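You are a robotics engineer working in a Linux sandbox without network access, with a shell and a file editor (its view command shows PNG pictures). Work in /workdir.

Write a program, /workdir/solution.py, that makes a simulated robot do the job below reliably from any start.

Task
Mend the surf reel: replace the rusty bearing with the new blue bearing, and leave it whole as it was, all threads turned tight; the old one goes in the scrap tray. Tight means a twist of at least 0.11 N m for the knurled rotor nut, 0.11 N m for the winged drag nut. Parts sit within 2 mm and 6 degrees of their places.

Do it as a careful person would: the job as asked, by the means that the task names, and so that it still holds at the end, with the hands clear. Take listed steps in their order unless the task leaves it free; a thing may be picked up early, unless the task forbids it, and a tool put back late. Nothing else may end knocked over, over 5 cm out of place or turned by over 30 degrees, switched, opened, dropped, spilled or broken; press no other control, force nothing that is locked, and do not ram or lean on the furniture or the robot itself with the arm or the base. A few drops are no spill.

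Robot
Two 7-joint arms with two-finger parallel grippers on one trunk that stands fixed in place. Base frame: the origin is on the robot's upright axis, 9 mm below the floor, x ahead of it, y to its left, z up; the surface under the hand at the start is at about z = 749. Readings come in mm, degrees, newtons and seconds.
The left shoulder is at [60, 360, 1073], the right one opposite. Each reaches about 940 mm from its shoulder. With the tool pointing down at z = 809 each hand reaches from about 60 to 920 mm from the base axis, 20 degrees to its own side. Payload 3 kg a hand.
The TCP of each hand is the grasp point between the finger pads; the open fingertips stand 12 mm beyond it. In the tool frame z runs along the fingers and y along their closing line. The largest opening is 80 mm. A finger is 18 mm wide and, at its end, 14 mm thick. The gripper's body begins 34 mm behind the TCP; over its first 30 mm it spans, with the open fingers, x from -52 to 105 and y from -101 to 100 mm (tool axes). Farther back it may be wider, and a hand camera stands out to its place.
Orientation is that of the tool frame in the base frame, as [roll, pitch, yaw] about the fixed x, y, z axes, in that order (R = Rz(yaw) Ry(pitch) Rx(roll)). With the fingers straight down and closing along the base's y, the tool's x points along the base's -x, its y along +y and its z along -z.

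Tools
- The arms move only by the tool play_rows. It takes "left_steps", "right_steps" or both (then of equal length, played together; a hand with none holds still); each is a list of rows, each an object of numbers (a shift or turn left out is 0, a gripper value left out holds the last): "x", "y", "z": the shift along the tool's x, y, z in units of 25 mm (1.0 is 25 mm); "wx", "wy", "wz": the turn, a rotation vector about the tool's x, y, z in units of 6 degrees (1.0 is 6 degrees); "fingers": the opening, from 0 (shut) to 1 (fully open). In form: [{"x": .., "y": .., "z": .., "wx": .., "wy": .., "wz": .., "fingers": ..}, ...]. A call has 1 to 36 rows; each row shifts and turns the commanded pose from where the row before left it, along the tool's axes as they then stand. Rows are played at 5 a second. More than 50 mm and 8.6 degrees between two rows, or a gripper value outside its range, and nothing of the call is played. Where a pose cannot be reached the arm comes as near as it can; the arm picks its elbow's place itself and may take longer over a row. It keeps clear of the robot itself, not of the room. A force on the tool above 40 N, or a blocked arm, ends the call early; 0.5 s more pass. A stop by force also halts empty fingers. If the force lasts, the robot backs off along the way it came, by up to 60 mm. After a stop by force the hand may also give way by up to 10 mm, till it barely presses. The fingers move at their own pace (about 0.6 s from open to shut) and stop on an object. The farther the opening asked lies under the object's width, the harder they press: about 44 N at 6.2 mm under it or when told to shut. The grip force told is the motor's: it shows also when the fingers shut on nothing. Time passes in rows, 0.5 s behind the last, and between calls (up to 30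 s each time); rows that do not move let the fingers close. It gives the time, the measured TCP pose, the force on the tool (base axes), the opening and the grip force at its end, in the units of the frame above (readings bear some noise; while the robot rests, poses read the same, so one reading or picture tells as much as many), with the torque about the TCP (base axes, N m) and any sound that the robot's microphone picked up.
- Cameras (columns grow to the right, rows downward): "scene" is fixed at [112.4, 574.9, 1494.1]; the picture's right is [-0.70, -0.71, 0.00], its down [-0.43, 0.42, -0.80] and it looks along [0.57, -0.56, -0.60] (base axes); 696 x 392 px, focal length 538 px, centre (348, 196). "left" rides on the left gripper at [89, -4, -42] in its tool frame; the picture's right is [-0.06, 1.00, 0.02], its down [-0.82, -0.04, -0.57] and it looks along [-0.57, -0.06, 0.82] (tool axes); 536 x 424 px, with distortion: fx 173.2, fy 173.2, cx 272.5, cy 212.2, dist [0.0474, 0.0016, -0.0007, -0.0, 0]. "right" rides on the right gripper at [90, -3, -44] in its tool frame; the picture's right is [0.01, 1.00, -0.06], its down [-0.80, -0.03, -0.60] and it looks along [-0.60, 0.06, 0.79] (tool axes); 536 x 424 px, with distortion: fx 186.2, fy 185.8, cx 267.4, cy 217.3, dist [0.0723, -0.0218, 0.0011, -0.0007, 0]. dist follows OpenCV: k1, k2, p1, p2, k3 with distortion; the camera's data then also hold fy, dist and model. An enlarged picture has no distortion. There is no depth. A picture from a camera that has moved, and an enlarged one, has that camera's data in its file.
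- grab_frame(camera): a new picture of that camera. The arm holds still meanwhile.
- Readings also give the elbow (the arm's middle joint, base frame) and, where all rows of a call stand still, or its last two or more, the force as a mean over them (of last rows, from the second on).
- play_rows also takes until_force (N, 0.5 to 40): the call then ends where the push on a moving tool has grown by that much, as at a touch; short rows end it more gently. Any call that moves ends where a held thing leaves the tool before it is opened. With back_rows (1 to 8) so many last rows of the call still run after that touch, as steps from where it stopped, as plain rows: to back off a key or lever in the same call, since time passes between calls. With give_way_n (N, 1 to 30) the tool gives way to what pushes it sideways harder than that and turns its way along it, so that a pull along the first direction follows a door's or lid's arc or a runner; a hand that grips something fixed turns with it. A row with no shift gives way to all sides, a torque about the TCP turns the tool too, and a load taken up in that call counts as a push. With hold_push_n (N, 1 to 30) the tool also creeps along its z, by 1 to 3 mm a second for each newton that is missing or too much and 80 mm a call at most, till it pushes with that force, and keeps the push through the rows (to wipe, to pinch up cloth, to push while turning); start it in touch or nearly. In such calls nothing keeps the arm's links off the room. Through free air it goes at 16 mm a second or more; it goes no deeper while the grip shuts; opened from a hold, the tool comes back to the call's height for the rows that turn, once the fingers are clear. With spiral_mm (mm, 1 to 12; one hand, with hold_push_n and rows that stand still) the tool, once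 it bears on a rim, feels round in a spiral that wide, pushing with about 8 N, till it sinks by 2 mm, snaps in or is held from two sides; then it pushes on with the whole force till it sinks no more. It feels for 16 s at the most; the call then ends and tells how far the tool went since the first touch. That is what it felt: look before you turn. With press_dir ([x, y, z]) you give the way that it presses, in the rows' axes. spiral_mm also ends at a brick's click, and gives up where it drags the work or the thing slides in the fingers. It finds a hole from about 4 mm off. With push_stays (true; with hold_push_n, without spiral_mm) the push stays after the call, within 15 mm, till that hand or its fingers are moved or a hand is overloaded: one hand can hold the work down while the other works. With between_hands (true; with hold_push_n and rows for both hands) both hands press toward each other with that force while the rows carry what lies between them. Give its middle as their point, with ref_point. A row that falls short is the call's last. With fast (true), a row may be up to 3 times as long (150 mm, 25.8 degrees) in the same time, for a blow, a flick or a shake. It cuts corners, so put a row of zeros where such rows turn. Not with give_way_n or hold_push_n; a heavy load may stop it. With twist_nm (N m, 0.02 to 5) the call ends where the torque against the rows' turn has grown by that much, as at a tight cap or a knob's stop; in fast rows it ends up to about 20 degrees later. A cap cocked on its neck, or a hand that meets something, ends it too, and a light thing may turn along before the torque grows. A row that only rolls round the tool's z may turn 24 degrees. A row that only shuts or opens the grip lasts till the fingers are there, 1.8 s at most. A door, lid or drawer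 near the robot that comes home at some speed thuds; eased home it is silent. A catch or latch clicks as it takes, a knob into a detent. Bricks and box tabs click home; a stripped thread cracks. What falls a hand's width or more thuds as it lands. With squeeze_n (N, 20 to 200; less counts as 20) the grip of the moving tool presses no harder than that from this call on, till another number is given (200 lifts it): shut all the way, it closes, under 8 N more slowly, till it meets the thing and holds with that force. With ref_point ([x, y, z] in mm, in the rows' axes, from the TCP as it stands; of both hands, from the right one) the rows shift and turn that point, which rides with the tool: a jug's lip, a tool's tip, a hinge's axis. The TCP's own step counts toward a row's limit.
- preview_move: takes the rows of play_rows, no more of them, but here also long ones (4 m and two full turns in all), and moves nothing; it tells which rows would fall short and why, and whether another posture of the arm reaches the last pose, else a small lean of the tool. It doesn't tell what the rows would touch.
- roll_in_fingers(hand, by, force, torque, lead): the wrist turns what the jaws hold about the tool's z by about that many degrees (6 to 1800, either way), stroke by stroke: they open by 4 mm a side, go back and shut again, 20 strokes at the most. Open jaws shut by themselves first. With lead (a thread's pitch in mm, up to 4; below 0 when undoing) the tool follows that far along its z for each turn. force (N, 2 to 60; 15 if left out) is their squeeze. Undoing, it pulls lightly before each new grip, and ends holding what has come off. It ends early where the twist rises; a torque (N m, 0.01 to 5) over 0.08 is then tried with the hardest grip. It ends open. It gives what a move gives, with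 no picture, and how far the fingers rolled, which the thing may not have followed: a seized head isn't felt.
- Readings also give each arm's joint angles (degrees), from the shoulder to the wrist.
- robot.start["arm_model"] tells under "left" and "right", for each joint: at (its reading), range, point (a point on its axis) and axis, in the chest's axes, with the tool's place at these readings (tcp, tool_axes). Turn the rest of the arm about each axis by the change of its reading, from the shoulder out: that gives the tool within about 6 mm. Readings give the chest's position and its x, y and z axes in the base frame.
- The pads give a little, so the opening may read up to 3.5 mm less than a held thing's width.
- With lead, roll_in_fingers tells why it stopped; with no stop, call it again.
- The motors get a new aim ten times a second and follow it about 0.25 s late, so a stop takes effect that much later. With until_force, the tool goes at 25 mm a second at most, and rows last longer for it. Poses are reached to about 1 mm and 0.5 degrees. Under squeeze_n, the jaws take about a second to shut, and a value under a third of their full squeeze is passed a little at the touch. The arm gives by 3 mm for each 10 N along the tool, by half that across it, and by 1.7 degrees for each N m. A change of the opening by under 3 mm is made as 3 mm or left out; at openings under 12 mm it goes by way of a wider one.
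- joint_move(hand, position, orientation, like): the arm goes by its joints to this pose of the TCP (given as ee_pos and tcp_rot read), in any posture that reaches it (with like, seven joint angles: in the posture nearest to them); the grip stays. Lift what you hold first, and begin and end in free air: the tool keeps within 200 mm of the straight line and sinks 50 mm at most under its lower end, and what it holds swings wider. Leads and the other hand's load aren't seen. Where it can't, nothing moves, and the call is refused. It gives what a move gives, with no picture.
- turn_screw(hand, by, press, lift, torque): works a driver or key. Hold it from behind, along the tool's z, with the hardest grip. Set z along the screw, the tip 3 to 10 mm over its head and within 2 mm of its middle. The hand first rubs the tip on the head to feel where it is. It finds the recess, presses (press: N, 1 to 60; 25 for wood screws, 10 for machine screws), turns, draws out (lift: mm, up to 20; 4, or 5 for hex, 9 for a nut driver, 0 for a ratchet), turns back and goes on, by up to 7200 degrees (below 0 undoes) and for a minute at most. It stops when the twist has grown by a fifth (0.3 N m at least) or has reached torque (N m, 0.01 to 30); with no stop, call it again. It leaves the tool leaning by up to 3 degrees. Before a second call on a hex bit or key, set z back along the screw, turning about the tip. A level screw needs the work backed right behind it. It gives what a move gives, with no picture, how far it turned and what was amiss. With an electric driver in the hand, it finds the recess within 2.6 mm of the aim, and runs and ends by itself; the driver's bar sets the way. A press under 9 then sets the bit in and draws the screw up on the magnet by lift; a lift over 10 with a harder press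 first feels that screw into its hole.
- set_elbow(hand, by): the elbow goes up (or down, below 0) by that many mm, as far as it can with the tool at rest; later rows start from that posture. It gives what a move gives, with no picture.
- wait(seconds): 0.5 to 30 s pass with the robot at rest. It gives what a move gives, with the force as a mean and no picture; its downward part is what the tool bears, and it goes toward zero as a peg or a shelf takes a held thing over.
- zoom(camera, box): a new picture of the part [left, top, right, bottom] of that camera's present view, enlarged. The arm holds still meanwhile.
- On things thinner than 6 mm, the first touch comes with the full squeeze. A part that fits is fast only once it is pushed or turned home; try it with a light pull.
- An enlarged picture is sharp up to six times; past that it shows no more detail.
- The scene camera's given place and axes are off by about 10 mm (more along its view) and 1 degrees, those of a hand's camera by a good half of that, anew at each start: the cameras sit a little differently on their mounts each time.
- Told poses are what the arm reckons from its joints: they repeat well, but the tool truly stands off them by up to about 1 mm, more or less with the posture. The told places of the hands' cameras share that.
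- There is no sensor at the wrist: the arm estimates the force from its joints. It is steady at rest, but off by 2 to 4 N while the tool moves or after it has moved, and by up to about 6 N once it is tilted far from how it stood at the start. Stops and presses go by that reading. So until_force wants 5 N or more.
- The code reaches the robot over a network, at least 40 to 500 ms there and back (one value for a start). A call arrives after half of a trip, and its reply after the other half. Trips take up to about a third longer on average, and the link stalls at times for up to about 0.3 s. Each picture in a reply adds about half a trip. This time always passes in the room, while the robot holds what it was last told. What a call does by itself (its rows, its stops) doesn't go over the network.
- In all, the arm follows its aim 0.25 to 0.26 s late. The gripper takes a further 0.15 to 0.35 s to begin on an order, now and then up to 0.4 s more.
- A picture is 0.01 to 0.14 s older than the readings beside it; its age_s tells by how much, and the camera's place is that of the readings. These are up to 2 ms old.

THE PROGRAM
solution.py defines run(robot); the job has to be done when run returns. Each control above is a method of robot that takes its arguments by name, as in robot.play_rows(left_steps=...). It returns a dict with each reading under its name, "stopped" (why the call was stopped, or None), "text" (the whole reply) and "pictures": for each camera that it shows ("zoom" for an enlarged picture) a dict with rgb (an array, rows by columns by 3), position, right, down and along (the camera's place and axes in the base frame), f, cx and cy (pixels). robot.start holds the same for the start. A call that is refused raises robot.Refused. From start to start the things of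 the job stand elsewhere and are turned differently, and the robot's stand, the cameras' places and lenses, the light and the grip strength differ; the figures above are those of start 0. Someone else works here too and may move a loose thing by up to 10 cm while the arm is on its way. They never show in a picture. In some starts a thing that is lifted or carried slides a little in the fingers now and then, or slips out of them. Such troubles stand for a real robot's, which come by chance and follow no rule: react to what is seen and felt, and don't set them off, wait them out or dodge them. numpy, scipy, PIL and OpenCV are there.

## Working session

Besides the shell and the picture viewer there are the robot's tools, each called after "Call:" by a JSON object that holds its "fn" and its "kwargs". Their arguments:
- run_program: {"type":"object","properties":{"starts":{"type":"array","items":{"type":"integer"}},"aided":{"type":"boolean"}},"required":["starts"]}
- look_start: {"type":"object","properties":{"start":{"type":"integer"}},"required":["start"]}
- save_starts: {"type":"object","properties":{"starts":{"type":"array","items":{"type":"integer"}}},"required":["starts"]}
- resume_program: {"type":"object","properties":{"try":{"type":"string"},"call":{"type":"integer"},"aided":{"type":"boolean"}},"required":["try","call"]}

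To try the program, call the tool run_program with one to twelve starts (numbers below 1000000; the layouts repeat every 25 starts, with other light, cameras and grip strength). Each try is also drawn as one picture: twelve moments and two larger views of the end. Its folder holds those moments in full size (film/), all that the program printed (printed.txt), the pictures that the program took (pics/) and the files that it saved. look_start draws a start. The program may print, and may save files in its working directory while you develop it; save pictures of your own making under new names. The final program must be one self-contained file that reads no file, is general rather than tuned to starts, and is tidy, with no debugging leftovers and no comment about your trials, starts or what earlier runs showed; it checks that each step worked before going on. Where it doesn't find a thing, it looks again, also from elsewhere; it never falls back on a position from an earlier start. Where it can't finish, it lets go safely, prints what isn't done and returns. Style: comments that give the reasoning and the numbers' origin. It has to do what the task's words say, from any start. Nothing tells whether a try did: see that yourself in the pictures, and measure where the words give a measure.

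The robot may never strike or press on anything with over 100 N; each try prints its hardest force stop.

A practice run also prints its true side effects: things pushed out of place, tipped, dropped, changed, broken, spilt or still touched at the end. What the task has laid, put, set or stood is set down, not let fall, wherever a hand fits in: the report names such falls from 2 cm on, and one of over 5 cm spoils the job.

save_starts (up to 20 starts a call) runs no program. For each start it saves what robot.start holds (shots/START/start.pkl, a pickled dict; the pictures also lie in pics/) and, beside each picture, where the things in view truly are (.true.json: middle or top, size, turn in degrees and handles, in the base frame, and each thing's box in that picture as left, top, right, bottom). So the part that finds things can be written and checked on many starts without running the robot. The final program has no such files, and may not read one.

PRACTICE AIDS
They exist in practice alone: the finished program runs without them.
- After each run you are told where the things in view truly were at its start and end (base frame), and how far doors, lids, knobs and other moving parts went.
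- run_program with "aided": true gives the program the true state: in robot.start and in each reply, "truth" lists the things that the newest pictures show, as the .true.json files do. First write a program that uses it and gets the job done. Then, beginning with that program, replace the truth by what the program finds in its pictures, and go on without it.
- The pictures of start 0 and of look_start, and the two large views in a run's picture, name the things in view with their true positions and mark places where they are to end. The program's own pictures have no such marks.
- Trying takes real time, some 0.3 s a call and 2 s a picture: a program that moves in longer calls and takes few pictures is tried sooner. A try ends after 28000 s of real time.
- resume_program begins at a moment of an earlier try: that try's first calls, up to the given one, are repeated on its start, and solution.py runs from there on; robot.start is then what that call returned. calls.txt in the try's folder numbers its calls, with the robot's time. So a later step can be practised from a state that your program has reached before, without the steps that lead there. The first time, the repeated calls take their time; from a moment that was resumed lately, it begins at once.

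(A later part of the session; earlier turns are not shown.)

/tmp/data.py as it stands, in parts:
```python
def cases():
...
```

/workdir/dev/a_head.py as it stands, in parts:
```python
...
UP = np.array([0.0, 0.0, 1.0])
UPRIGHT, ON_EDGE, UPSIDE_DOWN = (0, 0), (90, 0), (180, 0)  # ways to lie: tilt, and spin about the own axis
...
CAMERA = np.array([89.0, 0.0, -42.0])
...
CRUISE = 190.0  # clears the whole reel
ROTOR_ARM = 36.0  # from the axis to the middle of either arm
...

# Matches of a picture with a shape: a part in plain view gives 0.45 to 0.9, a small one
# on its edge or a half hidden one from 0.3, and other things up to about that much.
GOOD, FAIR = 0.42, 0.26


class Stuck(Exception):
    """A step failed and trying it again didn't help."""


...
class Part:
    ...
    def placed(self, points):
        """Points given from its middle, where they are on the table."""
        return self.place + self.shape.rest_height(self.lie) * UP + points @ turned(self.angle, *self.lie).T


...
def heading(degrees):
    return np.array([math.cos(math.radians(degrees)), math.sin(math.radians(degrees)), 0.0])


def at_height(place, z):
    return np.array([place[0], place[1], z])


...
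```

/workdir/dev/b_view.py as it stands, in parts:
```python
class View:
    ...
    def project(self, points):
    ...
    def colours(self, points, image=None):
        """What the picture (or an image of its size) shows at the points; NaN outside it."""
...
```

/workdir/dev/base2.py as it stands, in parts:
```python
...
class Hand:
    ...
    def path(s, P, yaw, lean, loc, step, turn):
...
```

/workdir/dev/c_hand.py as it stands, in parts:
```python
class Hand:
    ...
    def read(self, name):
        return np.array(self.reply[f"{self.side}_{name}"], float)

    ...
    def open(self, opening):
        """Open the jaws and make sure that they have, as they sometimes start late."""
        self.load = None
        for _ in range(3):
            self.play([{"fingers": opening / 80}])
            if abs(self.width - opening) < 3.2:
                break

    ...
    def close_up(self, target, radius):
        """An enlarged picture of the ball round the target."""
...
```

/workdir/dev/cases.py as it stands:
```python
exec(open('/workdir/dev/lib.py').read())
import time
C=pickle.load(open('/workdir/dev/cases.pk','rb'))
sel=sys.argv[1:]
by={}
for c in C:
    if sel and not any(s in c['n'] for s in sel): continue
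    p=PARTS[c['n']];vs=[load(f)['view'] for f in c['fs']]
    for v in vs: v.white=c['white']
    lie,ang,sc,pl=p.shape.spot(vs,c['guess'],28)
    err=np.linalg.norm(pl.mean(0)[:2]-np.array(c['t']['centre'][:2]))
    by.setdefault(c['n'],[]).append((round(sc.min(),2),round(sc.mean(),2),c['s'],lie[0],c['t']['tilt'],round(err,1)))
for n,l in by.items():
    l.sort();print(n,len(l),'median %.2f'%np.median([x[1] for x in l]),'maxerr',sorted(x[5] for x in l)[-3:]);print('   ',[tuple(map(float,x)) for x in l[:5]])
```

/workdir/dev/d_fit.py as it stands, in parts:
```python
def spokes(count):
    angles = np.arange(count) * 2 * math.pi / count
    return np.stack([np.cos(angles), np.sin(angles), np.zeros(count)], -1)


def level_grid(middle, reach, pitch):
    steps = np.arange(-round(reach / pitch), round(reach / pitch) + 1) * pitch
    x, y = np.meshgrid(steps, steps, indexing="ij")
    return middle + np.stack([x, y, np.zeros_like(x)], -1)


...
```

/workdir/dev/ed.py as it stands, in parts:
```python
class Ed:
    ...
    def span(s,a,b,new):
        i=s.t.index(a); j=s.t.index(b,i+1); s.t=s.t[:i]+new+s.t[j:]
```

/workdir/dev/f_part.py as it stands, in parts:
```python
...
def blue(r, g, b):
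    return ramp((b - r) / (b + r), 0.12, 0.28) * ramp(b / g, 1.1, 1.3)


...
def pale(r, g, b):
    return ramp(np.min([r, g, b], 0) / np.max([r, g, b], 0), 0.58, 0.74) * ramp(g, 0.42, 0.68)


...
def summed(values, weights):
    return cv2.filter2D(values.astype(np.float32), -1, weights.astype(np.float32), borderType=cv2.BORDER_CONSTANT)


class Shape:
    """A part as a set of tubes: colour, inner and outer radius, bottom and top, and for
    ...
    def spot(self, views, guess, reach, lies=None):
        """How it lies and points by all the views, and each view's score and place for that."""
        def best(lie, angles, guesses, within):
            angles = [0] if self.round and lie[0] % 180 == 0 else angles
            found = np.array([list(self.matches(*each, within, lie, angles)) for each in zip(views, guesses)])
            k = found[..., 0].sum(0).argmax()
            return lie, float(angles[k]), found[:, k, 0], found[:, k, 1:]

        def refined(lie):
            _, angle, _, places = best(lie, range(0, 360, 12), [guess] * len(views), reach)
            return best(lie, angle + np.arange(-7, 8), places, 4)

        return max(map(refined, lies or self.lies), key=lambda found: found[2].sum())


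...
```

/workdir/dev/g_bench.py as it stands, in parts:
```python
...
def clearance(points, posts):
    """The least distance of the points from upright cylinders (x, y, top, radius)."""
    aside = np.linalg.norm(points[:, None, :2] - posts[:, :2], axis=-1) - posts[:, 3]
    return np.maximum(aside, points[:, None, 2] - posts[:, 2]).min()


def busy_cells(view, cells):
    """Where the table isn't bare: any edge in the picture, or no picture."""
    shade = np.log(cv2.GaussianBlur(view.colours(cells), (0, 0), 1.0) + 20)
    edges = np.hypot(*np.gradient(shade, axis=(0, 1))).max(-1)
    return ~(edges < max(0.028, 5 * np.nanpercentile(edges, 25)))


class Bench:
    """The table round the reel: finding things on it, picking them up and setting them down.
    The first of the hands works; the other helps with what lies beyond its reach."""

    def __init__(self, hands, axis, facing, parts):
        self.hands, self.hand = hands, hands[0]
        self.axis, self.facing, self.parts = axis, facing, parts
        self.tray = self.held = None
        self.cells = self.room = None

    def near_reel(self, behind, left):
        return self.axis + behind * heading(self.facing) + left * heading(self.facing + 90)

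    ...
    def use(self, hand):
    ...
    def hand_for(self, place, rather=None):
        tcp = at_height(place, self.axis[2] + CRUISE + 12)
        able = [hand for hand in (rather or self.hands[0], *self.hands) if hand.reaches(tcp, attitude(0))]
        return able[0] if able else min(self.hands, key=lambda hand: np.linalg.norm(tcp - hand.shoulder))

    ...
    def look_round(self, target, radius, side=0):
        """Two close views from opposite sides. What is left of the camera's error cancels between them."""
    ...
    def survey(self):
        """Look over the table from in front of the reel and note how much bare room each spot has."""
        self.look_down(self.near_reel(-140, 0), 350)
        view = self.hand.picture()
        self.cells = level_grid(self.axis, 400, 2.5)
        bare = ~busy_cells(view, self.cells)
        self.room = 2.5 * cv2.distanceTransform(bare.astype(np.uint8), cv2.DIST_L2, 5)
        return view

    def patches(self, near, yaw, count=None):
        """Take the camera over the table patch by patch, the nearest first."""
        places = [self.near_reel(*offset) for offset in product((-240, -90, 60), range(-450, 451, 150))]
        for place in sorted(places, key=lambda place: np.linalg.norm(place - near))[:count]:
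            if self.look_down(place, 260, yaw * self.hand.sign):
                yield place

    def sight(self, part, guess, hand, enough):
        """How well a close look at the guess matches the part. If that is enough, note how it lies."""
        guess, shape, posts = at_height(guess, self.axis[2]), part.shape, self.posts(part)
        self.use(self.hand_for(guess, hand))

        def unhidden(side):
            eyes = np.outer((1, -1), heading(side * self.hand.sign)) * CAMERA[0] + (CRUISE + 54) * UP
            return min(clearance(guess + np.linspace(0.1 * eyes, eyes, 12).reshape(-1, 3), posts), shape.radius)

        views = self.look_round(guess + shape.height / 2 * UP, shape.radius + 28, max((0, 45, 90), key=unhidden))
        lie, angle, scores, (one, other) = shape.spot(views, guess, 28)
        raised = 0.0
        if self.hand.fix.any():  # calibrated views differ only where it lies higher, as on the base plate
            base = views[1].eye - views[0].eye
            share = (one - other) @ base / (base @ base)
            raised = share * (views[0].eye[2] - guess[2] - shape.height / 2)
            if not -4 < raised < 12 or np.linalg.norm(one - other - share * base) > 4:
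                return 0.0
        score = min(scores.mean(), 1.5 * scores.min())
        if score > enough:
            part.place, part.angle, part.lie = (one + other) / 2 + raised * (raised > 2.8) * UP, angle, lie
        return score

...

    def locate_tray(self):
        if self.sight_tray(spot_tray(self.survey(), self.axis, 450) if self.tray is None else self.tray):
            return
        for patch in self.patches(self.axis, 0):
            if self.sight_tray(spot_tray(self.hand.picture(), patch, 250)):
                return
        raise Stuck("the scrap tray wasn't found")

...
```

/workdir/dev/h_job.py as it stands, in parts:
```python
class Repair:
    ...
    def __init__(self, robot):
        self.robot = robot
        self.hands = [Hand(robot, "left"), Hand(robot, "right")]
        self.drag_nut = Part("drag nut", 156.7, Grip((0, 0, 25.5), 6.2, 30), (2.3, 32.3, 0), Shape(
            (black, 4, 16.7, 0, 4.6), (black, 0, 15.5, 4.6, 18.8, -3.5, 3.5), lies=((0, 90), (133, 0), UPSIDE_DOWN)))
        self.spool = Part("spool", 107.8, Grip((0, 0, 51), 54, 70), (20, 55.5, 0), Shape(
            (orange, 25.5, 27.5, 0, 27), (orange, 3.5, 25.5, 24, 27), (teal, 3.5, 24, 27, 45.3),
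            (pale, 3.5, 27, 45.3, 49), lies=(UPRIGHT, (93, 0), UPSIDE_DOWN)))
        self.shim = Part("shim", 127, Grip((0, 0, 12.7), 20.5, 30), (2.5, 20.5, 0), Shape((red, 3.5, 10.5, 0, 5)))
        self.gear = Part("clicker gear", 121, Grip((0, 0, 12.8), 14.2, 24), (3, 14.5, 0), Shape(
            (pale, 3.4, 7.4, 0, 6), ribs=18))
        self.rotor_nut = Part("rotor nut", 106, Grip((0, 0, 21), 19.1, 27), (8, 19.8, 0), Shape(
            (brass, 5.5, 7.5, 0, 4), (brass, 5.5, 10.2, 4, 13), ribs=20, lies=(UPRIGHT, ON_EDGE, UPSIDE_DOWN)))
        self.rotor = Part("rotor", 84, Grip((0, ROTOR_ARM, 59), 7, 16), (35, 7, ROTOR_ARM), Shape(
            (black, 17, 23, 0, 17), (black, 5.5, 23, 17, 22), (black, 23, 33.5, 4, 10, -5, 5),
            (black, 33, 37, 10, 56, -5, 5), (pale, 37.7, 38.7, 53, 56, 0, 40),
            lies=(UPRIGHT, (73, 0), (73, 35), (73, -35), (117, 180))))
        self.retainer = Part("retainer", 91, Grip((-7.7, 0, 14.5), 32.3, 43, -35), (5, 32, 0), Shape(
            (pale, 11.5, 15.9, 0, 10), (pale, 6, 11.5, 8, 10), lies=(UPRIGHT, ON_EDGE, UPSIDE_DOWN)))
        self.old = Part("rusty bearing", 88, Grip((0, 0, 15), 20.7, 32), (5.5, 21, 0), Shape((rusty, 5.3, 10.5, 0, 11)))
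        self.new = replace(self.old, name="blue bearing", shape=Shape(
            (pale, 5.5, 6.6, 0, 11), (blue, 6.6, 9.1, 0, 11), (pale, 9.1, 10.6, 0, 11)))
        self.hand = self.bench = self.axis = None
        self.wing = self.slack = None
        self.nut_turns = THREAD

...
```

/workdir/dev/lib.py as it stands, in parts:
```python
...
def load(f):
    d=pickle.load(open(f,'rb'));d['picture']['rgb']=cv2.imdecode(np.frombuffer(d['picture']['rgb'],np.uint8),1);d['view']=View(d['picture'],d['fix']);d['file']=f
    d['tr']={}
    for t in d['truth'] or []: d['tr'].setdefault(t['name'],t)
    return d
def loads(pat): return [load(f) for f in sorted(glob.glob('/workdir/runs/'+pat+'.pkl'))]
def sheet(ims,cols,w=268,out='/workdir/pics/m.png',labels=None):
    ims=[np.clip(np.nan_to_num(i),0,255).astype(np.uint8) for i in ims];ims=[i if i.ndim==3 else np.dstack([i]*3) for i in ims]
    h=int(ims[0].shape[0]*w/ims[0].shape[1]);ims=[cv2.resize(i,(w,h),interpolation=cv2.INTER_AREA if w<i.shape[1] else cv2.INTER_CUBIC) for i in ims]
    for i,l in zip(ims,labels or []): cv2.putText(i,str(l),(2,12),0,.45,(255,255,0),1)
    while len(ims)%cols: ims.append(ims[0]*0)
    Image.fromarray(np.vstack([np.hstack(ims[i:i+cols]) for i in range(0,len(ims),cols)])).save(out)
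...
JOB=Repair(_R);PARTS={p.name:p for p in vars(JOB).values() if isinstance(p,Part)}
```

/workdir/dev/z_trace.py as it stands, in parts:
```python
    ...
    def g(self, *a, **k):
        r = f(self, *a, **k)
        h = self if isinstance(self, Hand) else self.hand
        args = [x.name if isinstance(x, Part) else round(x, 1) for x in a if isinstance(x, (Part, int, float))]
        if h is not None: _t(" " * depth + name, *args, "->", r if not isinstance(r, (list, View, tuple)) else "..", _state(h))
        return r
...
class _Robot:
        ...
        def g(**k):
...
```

```bash
cd /workdir && cat dev/e2.py; cat > /tmp/a.py <<'E'
exec(open('/workdir/dev/lib.py').read())
ims=[]
for s in (101,102,104,107,108,110):
    st=pickle.load(open(f'/workdir/runs/065_start{s}/state02.pk','rb'));ax=st['job']['axis']
    d=[d for d in loads(f'065_start{s}/v*01-*') if d['kind']=='plain'][0]
    cells=level_grid(ax,400,2.5);v=d['view']
    bare=~busy_cells(v,cells);room=2.5*cv2.distanceTransform(bare.astype(np.uint8),cv2.DIST_L2,5)
    im=np.nan_to_num(v.colours(cells));im[room<6]=im[room<6]*.6+(100,0,0)
    ims.append(im[::-1,::-1])
sheet(ims,3,480)
E
python3 /tmp/a.py
```

```text
def run(robot):
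    job=_S['job']=Repair(robot);h,o=job.hands;job.axis=ax=np.array([621.62, 60.39, 740.8])
    def look():
        r=robot.grab_frame(camera=h.side)
        return [((np.array(t['centre'])-ax)[2].round(),t.get('tilt')) for t in r.get('truth') or [] if 'retainer' in t['name']]
    Z=lambda z:ax+z*UP
    for method in ('twist','gentle','slow'):
      for hold,rise in ((35.3,59),(36.3,59),(34.3,59),(35.8,59),(36.6,52)):
        h.point=np.array([0,-hold,rise]);h.move(Z(90),0,0);h.move(Z(84),0,0);h.settle(Z(84),.6);F0=h.read('contact_force')
        h.grip(job.rotor);s=f"{method} {hold} {rise} w={h.width} {h.place-ax} dF={h.read('contact_force')-F0}";p=h.place;fs=[]
        if method=='twist':
            for k in range(4):
                h.move(p+UP*3*(k+1),(15,-15,15,0)[k],turn=4);fs.append((h.place-p)[2])
        elif method=='gentle':
            for k in range(8): h.move(p+UP*1.5*(k+1));fs.append((h.place-p)[2])
        else: fs.append(h.move(p+UP*12,step=.8,until_force=15))
        ok=h.move(p+UP*40,step=4,until_force=12);print(s,np.array(fs),ok,look())
        ok=h.feel(Z(84.3),step=2)
        if h.place[2]-ax[2]>85.5: print('not down',h.place-ax)
        h.open(17)
_I=Hand.__init__
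def _init(self,robot,side):
    robot.start.setdefault('pictures',{});robot.start['pictures']=robot.start['pictures'] or {};robot.start['pictures'].setdefault(side,None);_I(self,robot,side)
Hand.__init__=_init
```

View /workdir/pics/m.png

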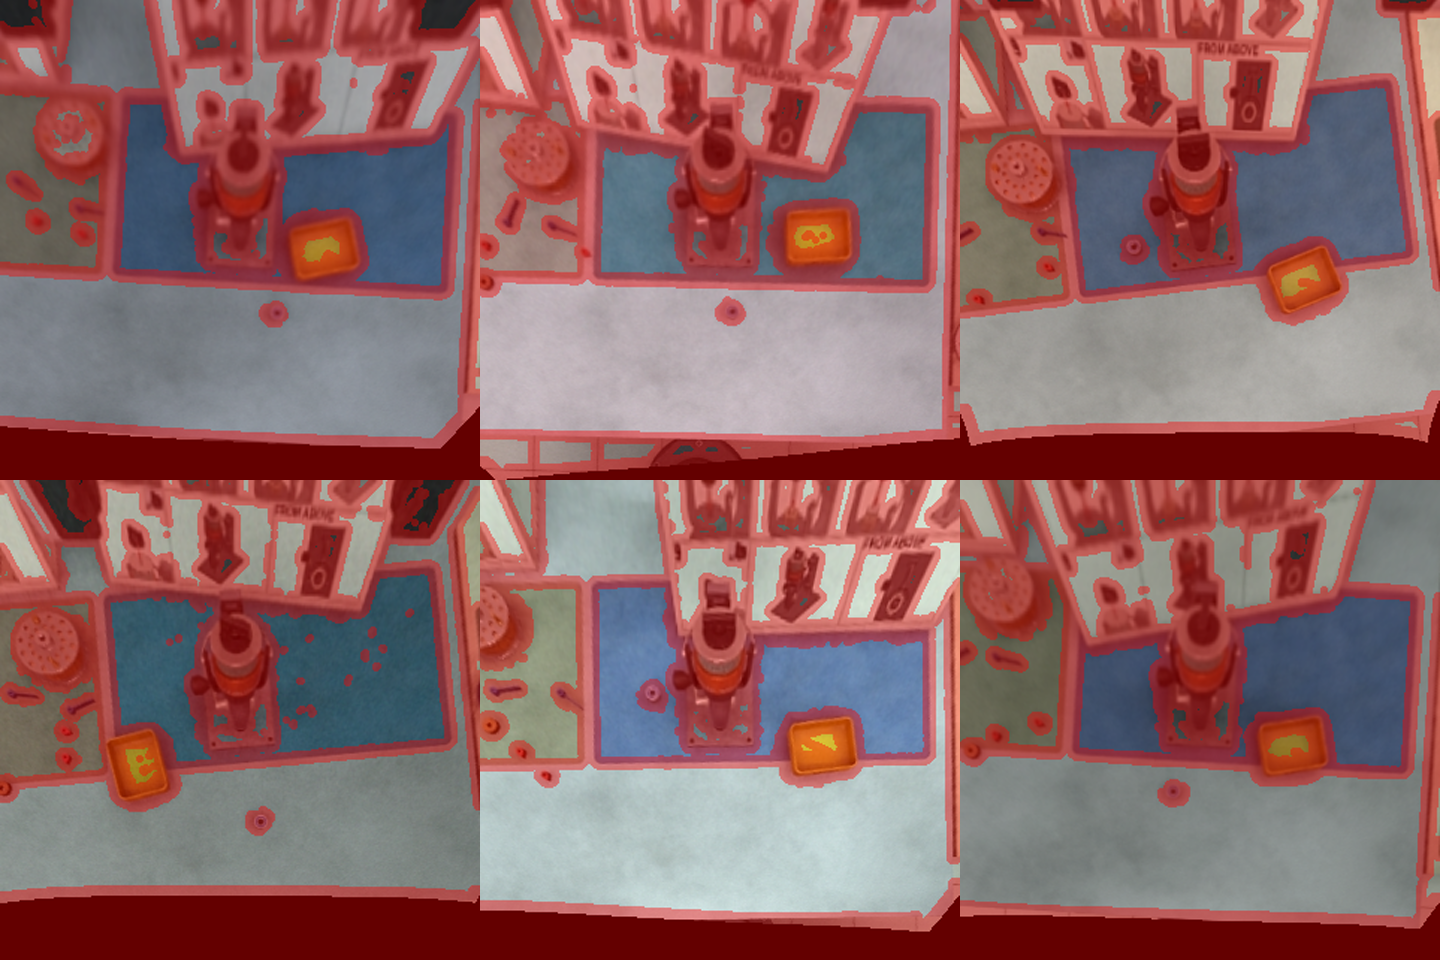

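```bash
cd /workdir && python3 - <<'E'
import re,glob,collections
by=collections.defaultdict(list)
for f in sorted(glob.glob('runs/06[2-5]_*/trace.txt')):
    L=open(f).read().split('\n')
    for i,l in enumerate(L):
        m=re.match(r'\s*sight (.*?) (0\.\d+) -> ([\d.e-]+)',l)
        if m and float(m[3])>.2:
            lie=re.search(r'spot \((\d+)',L[i-1])
            by[m[1],lie and lie[1]].append(round(float(m[3]),2))
for k,v in sorted(by.items()): print(k,*sorted(v))
E
python3 dev/cases.py blue
```

```text
('blue bearing', '0') 0.43 0.47 0.47 0.5 0.5 0.53 0.54 0.58 0.61 0.61 0.61 0.61 0.61 0.61 0.62 0.64 0.65 0.65 0.66 0.67 0.69 0.7 0.7 0.7 0.7 0.71 0.71 0.72 0.72 0.73 0.73 0.73 0.75 0.75 0.75 0.75 0.75 0.76 0.78 0.8 0.82 0.83 0.83 0.84
('blue bearing', '90') 0.2 0.21 0.21 0.22 0.23 0.24 0.26 0.26 0.27 0.27 0.28 0.3 0.33 0.33 0.33 0.33 0.35 0.36 0.36 0.39
('clicker gear', '0') 0.2 0.22 0.23 0.25 0.26 0.28 0.29 0.29 0.31 0.31 0.31 0.32 0.32 0.32 0.32 0.32 0.32 0.33 0.33 0.33 0.45 0.45 0.48 0.48 0.52 0.53 0.55 0.57 0.6 0.61 0.61 0.65
('clicker gear', '90') 0.22 0.22 0.25 0.26
('drag nut', '0') 0.2 0.26 0.27 0.62 0.62 0.63 0.63 0.63 0.63 0.63 0.63 0.63 0.64 0.64 0.64 0.72 0.73 0.73 0.73 0.73 0.73 0.73 0.73 0.74 0.74 0.74 0.74 0.74 0.74 0.74 0.75 0.75 0.76 0.76 0.76 0.76 0.77 0.77 0.78 0.78 0.79 0.8 0.81 0.81 0.81 0.84
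('drag nut', '133') 0.3 0.31 0.31 0.32 0.32 0.32 0.33 0.37 0.38 0.7 0.7 0.7 0.7 0.71 0.71 0.71 0.71 0.71 0.71 0.72 0.72 0.72 0.72
('drag nut', '180') 0.28
('retainer', '0') 0.24 0.25 0.34 0.35 0.35 0.36 0.36 0.52 0.52 0.54 0.55 0.57 0.57 0.59 0.62 0.62 0.63 0.64
('retainer', '180') 0.34 0.38 0.47
('retainer', '90') 0.22 0.24 0.29 0.34 0.34 0.35 0.51
('rotor', '0') 0.54 0.6 0.62 0.63 0.63 0.64 0.64 0.65 0.66 0.66 0.69
('rotor', '117') 0.56 0.56
('rotor', '73') 0.2 0.26 0.27
('rotor nut', '0') 0.25 0.7 0.7 0.72 0.72 0.74 0.75 0.76 0.76 0.77 0.77 0.8 0.8 0.8 0.81
('rotor nut', '90') 0.54 0.58 0.58 0.6 0.61 0.62
('rusty bearing', '0') 0.8 0.83 0.85 0.85 0.85 0.85 0.85 0.86 0.86 0.86 0.86 0.87 0.87 0.88 0.88 0.88 0.88 0.88 0.88 0.88 0.89 0.89 0.89 0.89 0.9
('rusty bearing', '90') 0.24
('shim', '0') 0.8 0.84 0.84 0.85 0.85 0.86 0.86 0.87 0.87 0.87 0.87 0.88 0.88 0.88 0.88 0.88 0.89 0.89 0.89 0.9
('spool', '0') 0.72 0.72 0.76 0.76 0.76 0.78 0.78 0.79 0.79 0.8 0.8 0.8 0.8 0.8 0.81 0.81 0.82 0.82
('spool', '180') 0.66 0.72 0.72
('spool', '93') 0.53 0.6 0.67 0.69 0.7 0.71 0.72 0.73 0.73 0.73 0.73 0.74 0.74 0.74 0.75
blue bearing 20 median 0.71 maxerr [np.float64(1.5), np.float64(1.5), np.float64(1.6)]
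    [(0.35, 0.57, 25.0, 0.0, 0.0, 0.3), (0.44, 0.45, 4.0, 0.0, 0.0, 1.0), (0.44, 0.46, 4.0, 0.0, 0.0, 0.8), (0.48, 0.57, 9.0, 0.0, 0.0, 0.7), (0.53, 0.57, 3.0, 0.0, 0.0, 0.5)]
```

```bash
cd /workdir && cat > /tmp/a.py <<'E'
exec(open('/workdir/dev/lib.py').read())
C=pickle.load(open('/workdir/dev/cases.pk','rb'))
p=PARTS['blue bearing'];R=[]
def steel(r,g,b): return np.maximum(pale(r,g,b),blue(r,g,b)*.8)
alt=Shape((steel, 5.5, 6.6, 0, 11), (blue, 6.6, 9.1, 0, 11), (steel, 9.1, 10.6, 0, 11))
one=lambda r,g,b:np.ones_like(r)
edge=Shape((one, 5.5, 6.6, 0, 11), (one, 6.6, 9.1, 0, 11), (one, 9.1, 10.6, 0, 11))
bl=Shape((one, 5.5, 6.6, 0, 11), (blue, 6.6, 9.1, 0, 11), (one, 9.1, 10.6, 0, 11))
for c in C:
    if c['n']!='blue bearing': continue
    vs=[load(f)['view'] for f in c['fs']]
    for v in vs: v.white=c['white']
    sc=[s.spot(vs,c['guess'],28,[UPRIGHT])[2] for s in (p.shape,alt,edge,bl)]
    R.append((sc[0].mean(),c['s'],sc,vs,c))
R.sort(key=lambda r:r[0]);ims=[]
for r in R[:9]: print(r[1],*r[2],r[4]['white'])
for r in R[:6]:
    for v in r[3]: ims.append(v.colours(level_grid(r[4]['guess']+5*UP,25,.25)))
sheet(ims,6,200)
E
python3 /tmp/a.py
```

```text
4 [0.45 0.44] [0.46 0.45] [0.91 0.88] [0.87 0.82] [235.32 238.12 220.  ]
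4 [0.49 0.44] [0.49 0.44] [0.91 0.88] [0.86 0.81] [235.88 240.17 221.33]
9 [0.65 0.48] [0.66 0.5 ] [0.84 0.87] [0.81 0.83] [225.14 223.63 211.35]
3 [0.61 0.53] [0.62 0.54] [0.8  0.83] [0.76 0.78] [200.21 198.92 200.  ]
25 [0.79 0.35] [0.82 0.36] [0.9  0.73] [0.88 0.63] [139.34 142.22 141.28]
6 [0.65 0.53] [0.68 0.55] [0.92 0.91] [0.89 0.88] [167.84 181.22 178.56]
5 [0.64 0.55] [0.66 0.56] [0.93 0.92] [0.91 0.89] [164.   169.69 166.75]
8 [0.7  0.56] [0.73 0.58] [0.93 0.93] [0.9  0.89] [145.27 151.98 144.22]
7 [0.7  0.61] [0.72 0.62] [0.8  0.83] [0.77 0.79] [164.31 171.24 156.21]
```

View /workdir/pics/m.png

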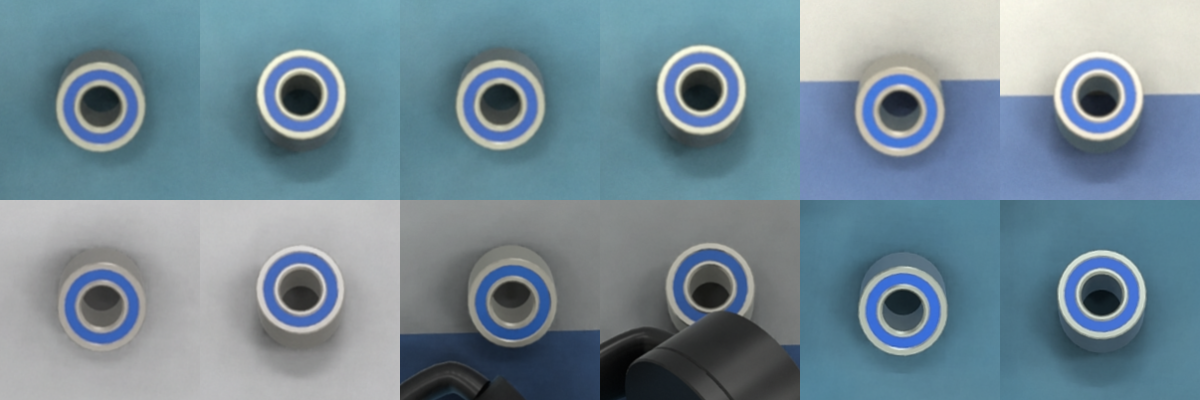

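```bash
cd /workdir && cat > dev/coll3.py <<'E'
exec(open('/workdir/dev/lib.py').read())
import re
NAMES={'drag nut':'winged drag nut','spool':'surf reel spool','shim':'red spool shim','clicker gear':'clicker gear','rotor nut':'knurled rotor nut','rotor':'surf reel rotor','retainer':'bearing retainer','rusty bearing':'rusty bearing','blue bearing':'blue bearing'}
out=[]
for d in sorted(glob.glob('/workdir/runs/06[2-4]_*')):
    V=[]
    for f in sorted(glob.glob(d+'/v*.pkl')):
        x=pickle.load(open(f,'rb'));x['file']=f;del x['picture'];V.append(x)
    ax=pickle.load(open(sorted(glob.glob(d+'/state*.pk'))[-1],'rb'))['job']['axis']
    white={}
    for x in V:
        if x['kind']=='zoom' and x['side'] not in white and abs(x['target'][2]-ax[2])<3: white[x['side']]=np.median(load(x['file'])['view'].rgb,(0,1))
    byc={x['clock']:i for i,x in enumerate(V)};seen=[]
    for l in open(d+'/trace.txt'):
        m=re.match(r'\s*sight (.*?) (0\.\d+) -> ([\d.e-]+) .*? t=([\d.]+)',l)
        if not m or float(m[3])<.17: continue
        i=byc[float(m[4])];a,b=V[i-1],V[i];g=at_height(b['target'],ax[2])
        if any(n==m[1] and np.linalg.norm(g-q)<6 for n,q in seen): continue
        seen.append((m[1],g))
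        ts=[t for x in V[max(i-3,0):i+2] for t in x['truth'] or [] if t['name']==NAMES[m[1]] and np.linalg.norm(np.array(t['centre'])[:2]-g[:2])<35]
        out.append(dict(n=m[1],fs=[a['file'],b['file']],guess=g,white=white[b['side']],t=ts[-1] if ts else None,rel=g-ax,s=d[-11:]))
pickle.dump(out,open('/workdir/dev/cases2.pk','wb'));print(len(out),sum(c['t'] is None for c in out))
E
python3 dev/coll3.py
python3 - <<'E'
import sys;sys.path.insert(0,'/workdir/dev'); from ed import Ed
with Ed('f_part.py') as e:
    e('''            colour = sum(summed(tint, drawing // 6 == n) for n, tint in enumerate(tints)) / (drawing < 255).sum()
''','''            walls = (drawing % 6 < 2) == (lie[0] % 180 == 0)  # these are in shade, or mirror the table
            trust = (drawing < 255) * np.where(walls, WALL, 1)
            colour = sum(summed(tint, trust * (drawing // 6 == n)) for n, tint in enumerate(tints)) / trust.sum()
''')
E
cat > /tmp/a.py <<'E'
exec(open('/workdir/dev/lib.py').read())
C=pickle.load(open('/workdir/dev/cases2.pk','rb'))
for n in sys.argv[1:]:
  R=[]
  for c in C:
    if c['n']!=n: continue
    vs=[load(f)['view'] for f in c['fs']]
    for v in vs: v.white=c['white']
    r=[]
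    for WALL in (1,.25):
        lie,a,sc,pl=PARTS[n].shape.spot(vs,c['guess'],16);r+=[lie[0],round(float(min(sc.mean(),1.5*sc.min())),2)]
    R.append((c['t'] is not None,r[1],r,c['t'] and c['t']['tilt'],c['rel'][:2].round()))
  print(n)
  for x in sorted(R,key=lambda x:x[:2]): print('  ',x[0],*x[2:])
E
(python3 /tmp/a.py 'blue bearing' 'retainer' > /tmp/o1 &  python3 /tmp/a.py 'clicker gear' > /tmp/o2; wait); cat /tmp/o1 /tmp/o2
```

```text
Traceback (most recent call last):
  File "/workdir/dev/coll3.py", line 9, in <module>
    ax=pickle.load(open(sorted(glob.glob(d+'/state*.pk'))[-1],'rb'))['job']['axis']
                        ~~~~~~~~~~~~~~~~~~~~~~~~~~~~~~~~~^^^^
IndexError: list index out of range
Traceback (most recent call last):
  File "/tmp/a.py", line 2, in <module>
    C=pickle.load(open('/workdir/dev/cases2.pk','rb'))
                  ~~~~^^^^^^^^^^^^^^^^^^^^^^^^^^^^^^^
FileNotFoundError: [Errno 2] No such file or directory: '/workdir/dev/cases2.pk'
Traceback (most recent call last):
  File "/tmp/a.py", line 2, in <module>
    C=pickle.load(open('/workdir/dev/cases2.pk','rb'))
                  ~~~~^^^^^^^^^^^^^^^^^^^^^^^^^^^^^^^
FileNotFoundError: [Errno 2] No such file or directory: '/workdir/dev/cases2.pk'
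```

```bash
cd /workdir && sed -i "s|^    V=\[\]|    V=[]\n    if not glob.glob(d+'/state*.pk'): continue|" dev/coll3.py && python3 dev/coll3.py && (python3 /tmp/a.py 'blue bearing' 'retainer' > /tmp/o1 &  python3 /tmp/a.py 'clicker gear' > /tmp/o2; wait); cat /tmp/o1 /tmp/o2
```

```text
154 69
blue bearing
   False [90, 0.02, 90, 0.02] None [-131.  380.]
   False [90, 0.04, 90, 0.04] None [-37. 452.]
   False [90, 0.06, 90, 0.08] None [-346.  370.]
   False [90, 0.08, 90, 0.09] None [-327.  220.]
   False [90, 0.1, 90, 0.11] None [-344.  279.]
   False [90, 0.12, 90, 0.13] None [-33. 535.]
   False [90, 0.15, 90, 0.16] None [-343.  198.]
   False [90, 0.15, 90, 0.16] None [-66. 428.]
   False [90, 0.21, 90, 0.25] None [-343.  342.]
   False [90, 0.24, 90, 0.25] None [-58. 532.]
   False [90, 0.26, 90, 0.28] None [-63. 236.]
   False [90, 0.27, 90, 0.27] None [  7. 461.]
   False [90, 0.29, 90, 0.29] None [ 78. 462.]
   False [90, 0.33, 90, 0.33] None [-21. 449.]
   False [90, 0.35, 90, 0.34] None [127. 453.]
   False [90, 0.36, 90, 0.37] None [ 67. 233.]
   False [90, 0.36, 90, 0.35] None [ 14. 451.]
   False [90, 0.39, 90, 0.39] None [ 35. 221.]
   False [0, 0.64, 0, 0.73] None [ -74. -151.]
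   False [0, 0.75, 0, 0.8] None [ 28. 272.]
   False [0, 0.81, 0, 0.81] None [-170.  120.]
   True [90, 0.18, 90, 0.18] 180 [ -81. -234.]
   True [0, 0.53, 0, 0.7] 0 [-24. 121.]
   True [0, 0.61, 0, 0.75] 0 [-14. 108.]
   True [0, 0.66, 0, 0.75] 0 [-67. 163.]
   True [0, 0.69, 0, 0.78] 180 [-21.  88.]
   True [0, 0.71, 0, 0.77] 0 [-123.  -60.]
   True [0, 0.74, 0, 0.79] 0 [-171.  -34.]
   True [0, 0.75, 0, 0.78] 0 [-122.   44.]
   True [0, 0.78, 0, 0.79] 0 [-121.  -19.]
   True [0, 0.82, 0, 0.83] 0 [-112.   61.]
   True [0, 0.83, 0, 0.83] 0 [-113.   95.]
retainer
   False [90, 0.01, 90, 0.01] None [-137.  406.]
   False [90, 0.14, 90, 0.14] None [-80. 232.]
   False [90, 0.14, 90, 0.14] None [-29. 450.]
   False [90, 0.18, 90, 0.2] None [ 26. 258.]
   False [0, 0.25, 0, 0.25] None [111. 309.]
   False [90, 0.3, 90, 0.31] None [-0. 36.]
   False [90, 0.32, 90, 0.32] None [84. 59.]
   False [90, 0.34, 90, 0.34] None [-133. -460.]
   False [180, 0.35, 0, 0.34] None [-169.  -35.]
   False [180, 0.35, 180, 0.34] None [-122.   45.]
   False [180, 0.38, 180, 0.37] None [-113.   95.]
   False [0, 0.55, 0, 0.56] None [-220.  -92.]
   False [0, 0.64, 0, 0.64] None [-216.   15.]
   True [0, 0.34, 0, 0.35] 25 [-197.    9.]
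   True [0, 0.35, 0, 0.34] 25 [-183.  -30.]
   True [0, 0.36, 0, 0.36] 25 [-186.    3.]
   True [180, 0.47, 180, 0.47] 161 [-108.  149.]
   True [90, 0.52, 90, 0.52] 90 [-200.  210.]
   True [0, 0.57, 0, 0.57] 0 [-270. -110.]
   True [0, 0.59, 0, 0.59] 0 [-158.  -29.]
   True [0, 0.63, 0, 0.63] 0 [-166.  176.]
clicker gear
   False [0, 0.17, 0, 0.17] None [-63. 235.]
   False [0, 0.19, 0, 0.22] None [-35. -48.]
   False [0, 0.2, 0, 0.23] None [103. -57.]
   False [90, 0.22, 90, 0.22] None [ 135. -278.]
   False [0, 0.22, 0, 0.22] None [  8. 450.]
   False [0, 0.23, 0, 0.24] None [-40. -44.]
   False [90, 0.24, 90, 0.24] None [ 46. 219.]
   False [0, 0.25, 0, 0.27] None [137. 452.]
   False [0, 0.26, 0, 0.26] None [129. 500.]
   False [0, 0.28, 0, 0.28] None [ 18. 509.]
   False [0, 0.29, 0, 0.31] None [ -93. -517.]
   False [0, 0.31, 0, 0.32] None [-170. -535.]
   False [0, 0.32, 0, 0.34] None [-164. -538.]
   False [0, 0.33, 0, 0.35] None [-161. -544.]
   True [90, 0.21, 90, 0.23] 90 [-140.  -17.]
   True [0, 0.47, 0, 0.48] 0 [-132.   14.]
   True [0, 0.53, 0, 0.53] 0 [-185.  -71.]
   True [0, 0.53, 0, 0.54] 0 [-98. 136.]
   True [0, 0.6, 0, 0.62] 0 [ 60. 145.]
   True [0, 0.61, 0, 0.61] 0 [-280.  -60.]
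   True [0, 0.63, 0, 0.64] 0 [127.  50.]
```

```bash
cd /workdir && python3 - <<'E'
import sys;sys.path.insert(0,'/workdir/dev'); from ed import Ed
with Ed('f_part.py') as e:
    e('WALL','0.25')
    e('''        return max(map(refined, lies or self.lies), key=lambda found: found[2].sum())
''','''        # Upright and upside down, a ring has the same outline, and the lines inside it are faint.
        return max(map(refined, lies or self.lies),
                   key=lambda found: found[2].sum() * (1.25 if self.round and found[0] == UPSIDE_DOWN else 1))
''')
with Ed('a_head.py') as e:
    e.span('# Matches of a picture','class Stuck','''# Matches of a picture with a shape: a part in plain view gives 0.45 to 0.9, a small one
# on its edge or a half hidden one from 0.2, and other things on the table up to 0.4.
GOOD, FAIR = 0.42, 0.18


''')
with Ed('g_bench.py') as e:
    e('''class Bench:''','''def changed_pixels(before, now):
    """How much each pixel differs between two pictures from one place, soft shadows and a pixel's shift aside."""
    shades = [np.log(cv2.GaussianBlur(view.rgb, (0, 0), 0.7) + 40) for view in (before, now)]
    old, new = (shade - cv2.GaussianBlur(shade, (0, 0), 2) for shade in shades)
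    return abs(new - np.clip(new, cv2.erode(old, None), cv2.dilate(old, None))).mean(-1)


class Bench:''')
    e('self.cells = self.room = None','self.cells = self.room = self.first_survey = None')
    e('''        self.room = 2.5 * cv2.distanceTransform(bare.astype(np.uint8), cv2.DIST_L2, 5)
''','''        self.room = 2.5 * cv2.distanceTransform(bare.astype(np.uint8), cv2.DIST_L2, 5)
        self.first_survey = self.first_survey or view
''')
    e.span('    def sight(self, part','    def locate_tray','''    def likely_places(self, part):
        """Where the part was left; then where the table has changed and no other part accounts for that."""
        if part.place is not None:
            yield part.place
        self.use(self.hands[0])
        view = self.survey()
        change = changed_pixels(self.first_survey, view)
        known = [np.vstack([self.axis + 40 * spokes(12) + height * UP for height in (84, 176)])]  # the reel's head
        known += [each.placed(each.shape.points) for each in self.parts if each is not part and each.place is not None]
        for points, thickness in product(known, (cv2.FILLED, 7)):
            cv2.drawContours(change, [cv2.convexHull(np.int32(view.project(points)))], 0, 0, thickness)
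        change = np.nan_to_num(view.colours(self.cells + part.shape.height / 2 * UP, change))
        change = cv2.GaussianBlur(change, (0, 0), part.shape.radius / 4)
        for _ in range(5):
            if change.max() > NEWS:
                place = self.cells[np.unravel_index(change.argmax(), change.shape)]
                _PEAK.append(change.max())
                change[np.linalg.norm(self.cells - place, axis=-1) < part.shape.radius + 20] = 0
                yield place

    def likenesses(self, part):
        """Whatever looks like the part: first nearby and lying as it did, then anywhere, from another side."""
        near = self.near_reel(-60, 0) if part.place is None else part.place
        for yaw, count, lies in ((0, 12, None if part is self.held else [part.lie]), (-90, None, None)):
            for patch in self.patches(near, yaw, count):
                view = self.hand.close_up(patch, 110)
                found = [part.shape.spot([view], patch + 71 * heading(a), 52, lies)[2:] for a in range(45, 360, 90)]
                yield from (guess for (score,), (guess,) in sorted(found, key=lambda each: -each[0][0]) if score > 0.25)

    def sight(self, part, guess):
        """How well a close look at the guess matches the part, and its place, angle and lie by that."""
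        guess, shape, posts = at_height(guess, self.axis[2]), part.shape, self.posts(part)

        def unhidden(side):
            eyes = np.outer((1, -1), heading(side * self.hand.sign)) * CAMERA[0] + (CRUISE + 54) * UP
            return min(clearance(guess + np.linspace(0.1 * eyes, eyes, 12).reshape(-1, 3), posts), shape.radius)

        views = self.look_round(guess + shape.height / 2 * UP, shape.radius + 28, max((0, 45, 90), key=unhidden))
        lie, angle, scores, (one, other) = shape.spot(views, guess, 28)
        score, raised = min(scores.mean(), 1.5 * scores.min()), 0.0
        if self.hand.fix.any():  # calibrated views differ only where it lies higher, as on the base plate
            base = views[1].eye - views[0].eye
            share = (one - other) @ base / (base @ base)
            raised = share * (views[0].eye[2] - guess[2] - shape.height / 2)
            if not -4 < raised < 12 or np.linalg.norm(one - other - share * base) > 4:
                score = 0.0
        return score, (one + other) / 2 + raised * (raised > 2.8) * UP, angle, lie

    def locate(self, part, hand=None):
        """Find the part, wherever it has rolled or been moved to. Another reel lies in pieces
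        on this table, so a fair match counts only at a likely place."""
        for guesses, best in ((self.likely_places(part), FAIR), (self.likenesses(part), GOOD)):
            found = None
            for guess in guesses:
                self.use(self.hand_for(guess, hand))
                score, *pose = self.sight(part, guess)
                if score > best:
                    best, found = score, (self.hand, *pose)
                if score > GOOD:
                    break
            if found:
                finder, part.place, part.angle, part.lie = found
                return self.use(finder)
        raise Stuck(f"the {part.name} wasn't found")

''')
with Ed('h_job.py') as e:
    e('(35, 7, ROTOR_ARM)','(45, 7, ROTOR_ARM)')
    e("(black, 0, 15.5, 4.6, 18.8, -3.5, 3.5), lies=((0, 90), (133, 0), UPSIDE_DOWN)))","(black, 0, 15.5, 4.6, 18.8, -3.5, 3.5),\n            lies=((0, 90), (133, 0), (94, 90), UPSIDE_DOWN)))")
E
cat dev/ed.py; grep -n "GOOD, FAIR" -B3 -A5 dev/a_head.py
cat > /tmp/a.py <<'E'
exec(open('/workdir/dev/lib.py').read())
NEWS=0;by={}
for s in sys.argv[1:]:
    first=None
    for f in sorted(glob.glob(f'/workdir/runs/{s}/v*.pkl')):
        if pickle.load(open(f,'rb'))['kind']!='plain': continue
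        d=load(f);k=int(d['tag'][:2])
        if first is None: first=d;continue
        if np.linalg.norm(d['tcp']-first['tcp'])>10 or k not in (3,8,10): continue
        st=pickle.load(open(f'/workdir/runs/{s}/state{k:02d}.pk','rb'))
        for a,v in st['parts'].items(): vars(getattr(JOB,a)).update(v)
        b=Bench(JOB.hands,st['job']['axis'],st['facing'],list(PARTS.values()));b.first_survey=first['view'];b.cells=level_grid(b.axis,400,2.5)
        b.use=lambda h:None;b.survey=lambda:d['view']
        for p in b.parts:
            if p.place is None or p is JOB.new: continue
            _PEAK=[];G=list(b.likely_places(p))[1:];e=[np.linalg.norm(g-p.place) for g in G];i=int(np.argmin(e))
            fl=[(x,g-b.axis) for x,ee,g in zip(_PEAK,e,G) if ee>p.shape.radius+35]
            by.setdefault(p.name,[]).append((s[-3:],k,i,round(e[i]),'%.3f'%_PEAK[i],fl and '%.3f %s'%(fl[0][0],fl[0][1][:2].round())))
for n,l in by.items():
    print(n)
    for x in l: print('  ',*x)
E
python3 /tmp/a.py 065_start10{1,2,4,7,8} 065_start110
```

```text
class Ed:
    def __init__(s,f): s.f='/workdir/dev/'+f; s.t=open(s.f).read()
    def __enter__(s): return s
    def __exit__(s,e,*a):
        if e is None: open(s.f,'w').write(s.t)
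    def __call__(s,a,b,n=1):
        assert s.t.count(a)>=1 and (n==0 or s.t.count(a)==n),(s.t.count(a),a); s.t=s.t.replace(a,b)
    def span(s,a,b,new):
        i=s.t.index(a); j=s.t.index(b,i+1); s.t=s.t[:i]+new+s.t[j:]
29-
30-# Matches of a picture with a shape: a part in plain view gives 0.45 to 0.9, a small one
31-# on its edge or a half hidden one from 0.2, and other things on the table up to 0.4.
32:GOOD, FAIR = 0.42, 0.18
33-
34-
35-class Stuck(Exception):
36-    """A step failed and trying it again didn't help."""
37-
drag nut
   101 3 2 462 0.088 0.102 [ 330. -155.]
   101 8 1 461 0.107 0.114 [ 335. -152.]
   101 10 2 476 0.080 0.090 [338. 238.]
   102 3 0 6 0.096 0.089 [ 400. -115.]
   102 8 0 2 0.091 0.089 [400. -98.]
   102 10 4 5 0.091 0.145 [388. 280.]
   104 3 2 6 0.090 0.119 [ 365. -180.]
   104 8 2 5 0.086 0.111 [ 370. -178.]
   104 10 1 528 0.112 0.124 [ 372. -185.]
   107 3 3 424 0.092 0.131 [292.  90.]
   107 8 1 419 0.112 0.130 [290.  88.]
   107 10 1 435 0.121 0.129 [295. 132.]
   108 3 0 4 0.113 0.009 [100. 345.]
   108 8 0 5 0.111 0.059 [-205. -385.]
   108 10 0 3 0.112 0.015 [160. 400.]
   110 3 0 6 0.077 0.009 [400. 185.]
   110 8 0 6 0.079 0.038 [-335.  -30.]
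   110 10 0 6 0.077 0.010 [140. 285.]
spool
   101 8 2 530 0.068 0.075 [ 328. -152.]
   101 10 1 540 0.058 0.065 [315. 223.]
   102 8 3 18 0.049 0.070 [ 400. -110.]
   102 10 0 595 0.099 0.099 [ 362. -145.]
   104 8 1 581 0.067 0.102 [400. 285.]
   104 10 2 528 0.073 0.106 [400. 282.]
   107 8 3 415 0.060 0.091 [273.  90.]
   107 10 2 411 0.074 0.079 [278. 128.]
   108 8 3 15 0.050 0.087 [400. 152.]
   108 10 2 15 0.050 0.113 [ 400. -222.]
   110 8 2 13 0.029 0.059 [400. 132.]
   110 10 4 11 0.030 0.065 [400. 220.]
shim
   101 8 1 465 0.153 0.164 [ 342. -155.]
   101 10 3 472 0.105 0.138 [ 345. -158.]
   102 8 2 2 0.077 0.093 [400. 178.]
   102 10 3 561 0.119 0.201 [400. 285.]
   104 8 3 2 0.071 0.151 [ 382. -182.]
   104 10 0 523 0.164 0.164 [ 385. -185.]
   107 8 1 431 0.164 0.165 [ 308. -102.]
   107 10 0 442 0.162 0.162 [305. 132.]
   108 8 2 0 0.090 0.096 [-210. -392.]
   108 10 0 0 0.088 0.017 [ 292. -270.]
   110 8 0 0 0.063 0.044 [-338.  -52.]
   110 10 0 0 0.060 0.021 [148. 288.]
clicker gear
   101 8 3 460 0.130 0.199 [ 340. -152.]
   101 10 4 468 0.122 0.172 [ 345. -158.]
   102 8 3 508 0.091 0.116 [400. 178.]
   102 10 4 532 0.140 0.218 [ 400. -160.]
   104 8 2 2 0.107 0.180 [ 382. -182.]
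   104 10 4 4 0.117 0.196 [ 385. -182.]
   107 8 4 0 0.164 0.201 [ 305. -100.]
   107 10 4 0 0.154 0.190 [ 308. -195.]
   108 8 0 0 0.142 0.115 [-208. -390.]
   108 10 0 0 0.157 0.026 [ 292. -270.]
   110 8 0 0 0.059 0.056 [-338.  -58.]
   110 10 0 0 0.053 0.035 [148. 288.]
rotor nut
   101 8 3 0 0.114 0.167 [ 335. -152.]
   101 10 3 0 0.109 0.140 [ 340. -158.]
   102 8 0 2 0.125 0.115 [400. 378.]
   102 10 3 4 0.128 0.182 [ 400. -160.]
   104 8 2 2 0.101 0.153 [ 375. -180.]
   104 10 0 629 0.165 0.165 [ 377. -182.]
   107 8 1 482 0.165 0.166 [ 303. -100.]
   107 10 1 490 0.163 0.164 [ 303. -192.]
   108 8 0 0 0.147 0.088 [-205. -388.]
   108 10 0 0 0.139 0.023 [162. 400.]
   110 8 0 0 0.120 0.053 [-332.   -8.]
   110 10 0 0 0.114 0.022 [142. 285.]
rotor
   101 10 0 562 0.052 0.052 [308. 208.]
   102 10 0 656 0.077 0.077 [ 362. -142.]
   104 10 3 617 0.054 0.101 [400. 278.]
   107 10 3 493 0.052 0.057 [ 400. -142.]
   108 10 2 6 0.039 0.098 [ 400. -220.]
   110 10 1 20 0.044 0.052 [400. 212.]
retainer
   101 10 1 0 0.094 0.094 [ 345. -158.]
   102 10 2 0 0.095 0.173 [400. 282.]
   104 10 2 2 0.100 0.129 [ 377. -188.]
   107 10 4 2 0.096 0.134 [300. 135.]
   108 10 0 0 0.134 0.009 [ 290. -268.]
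   110 10 0 2 0.075 0.011 [145. 288.]
```

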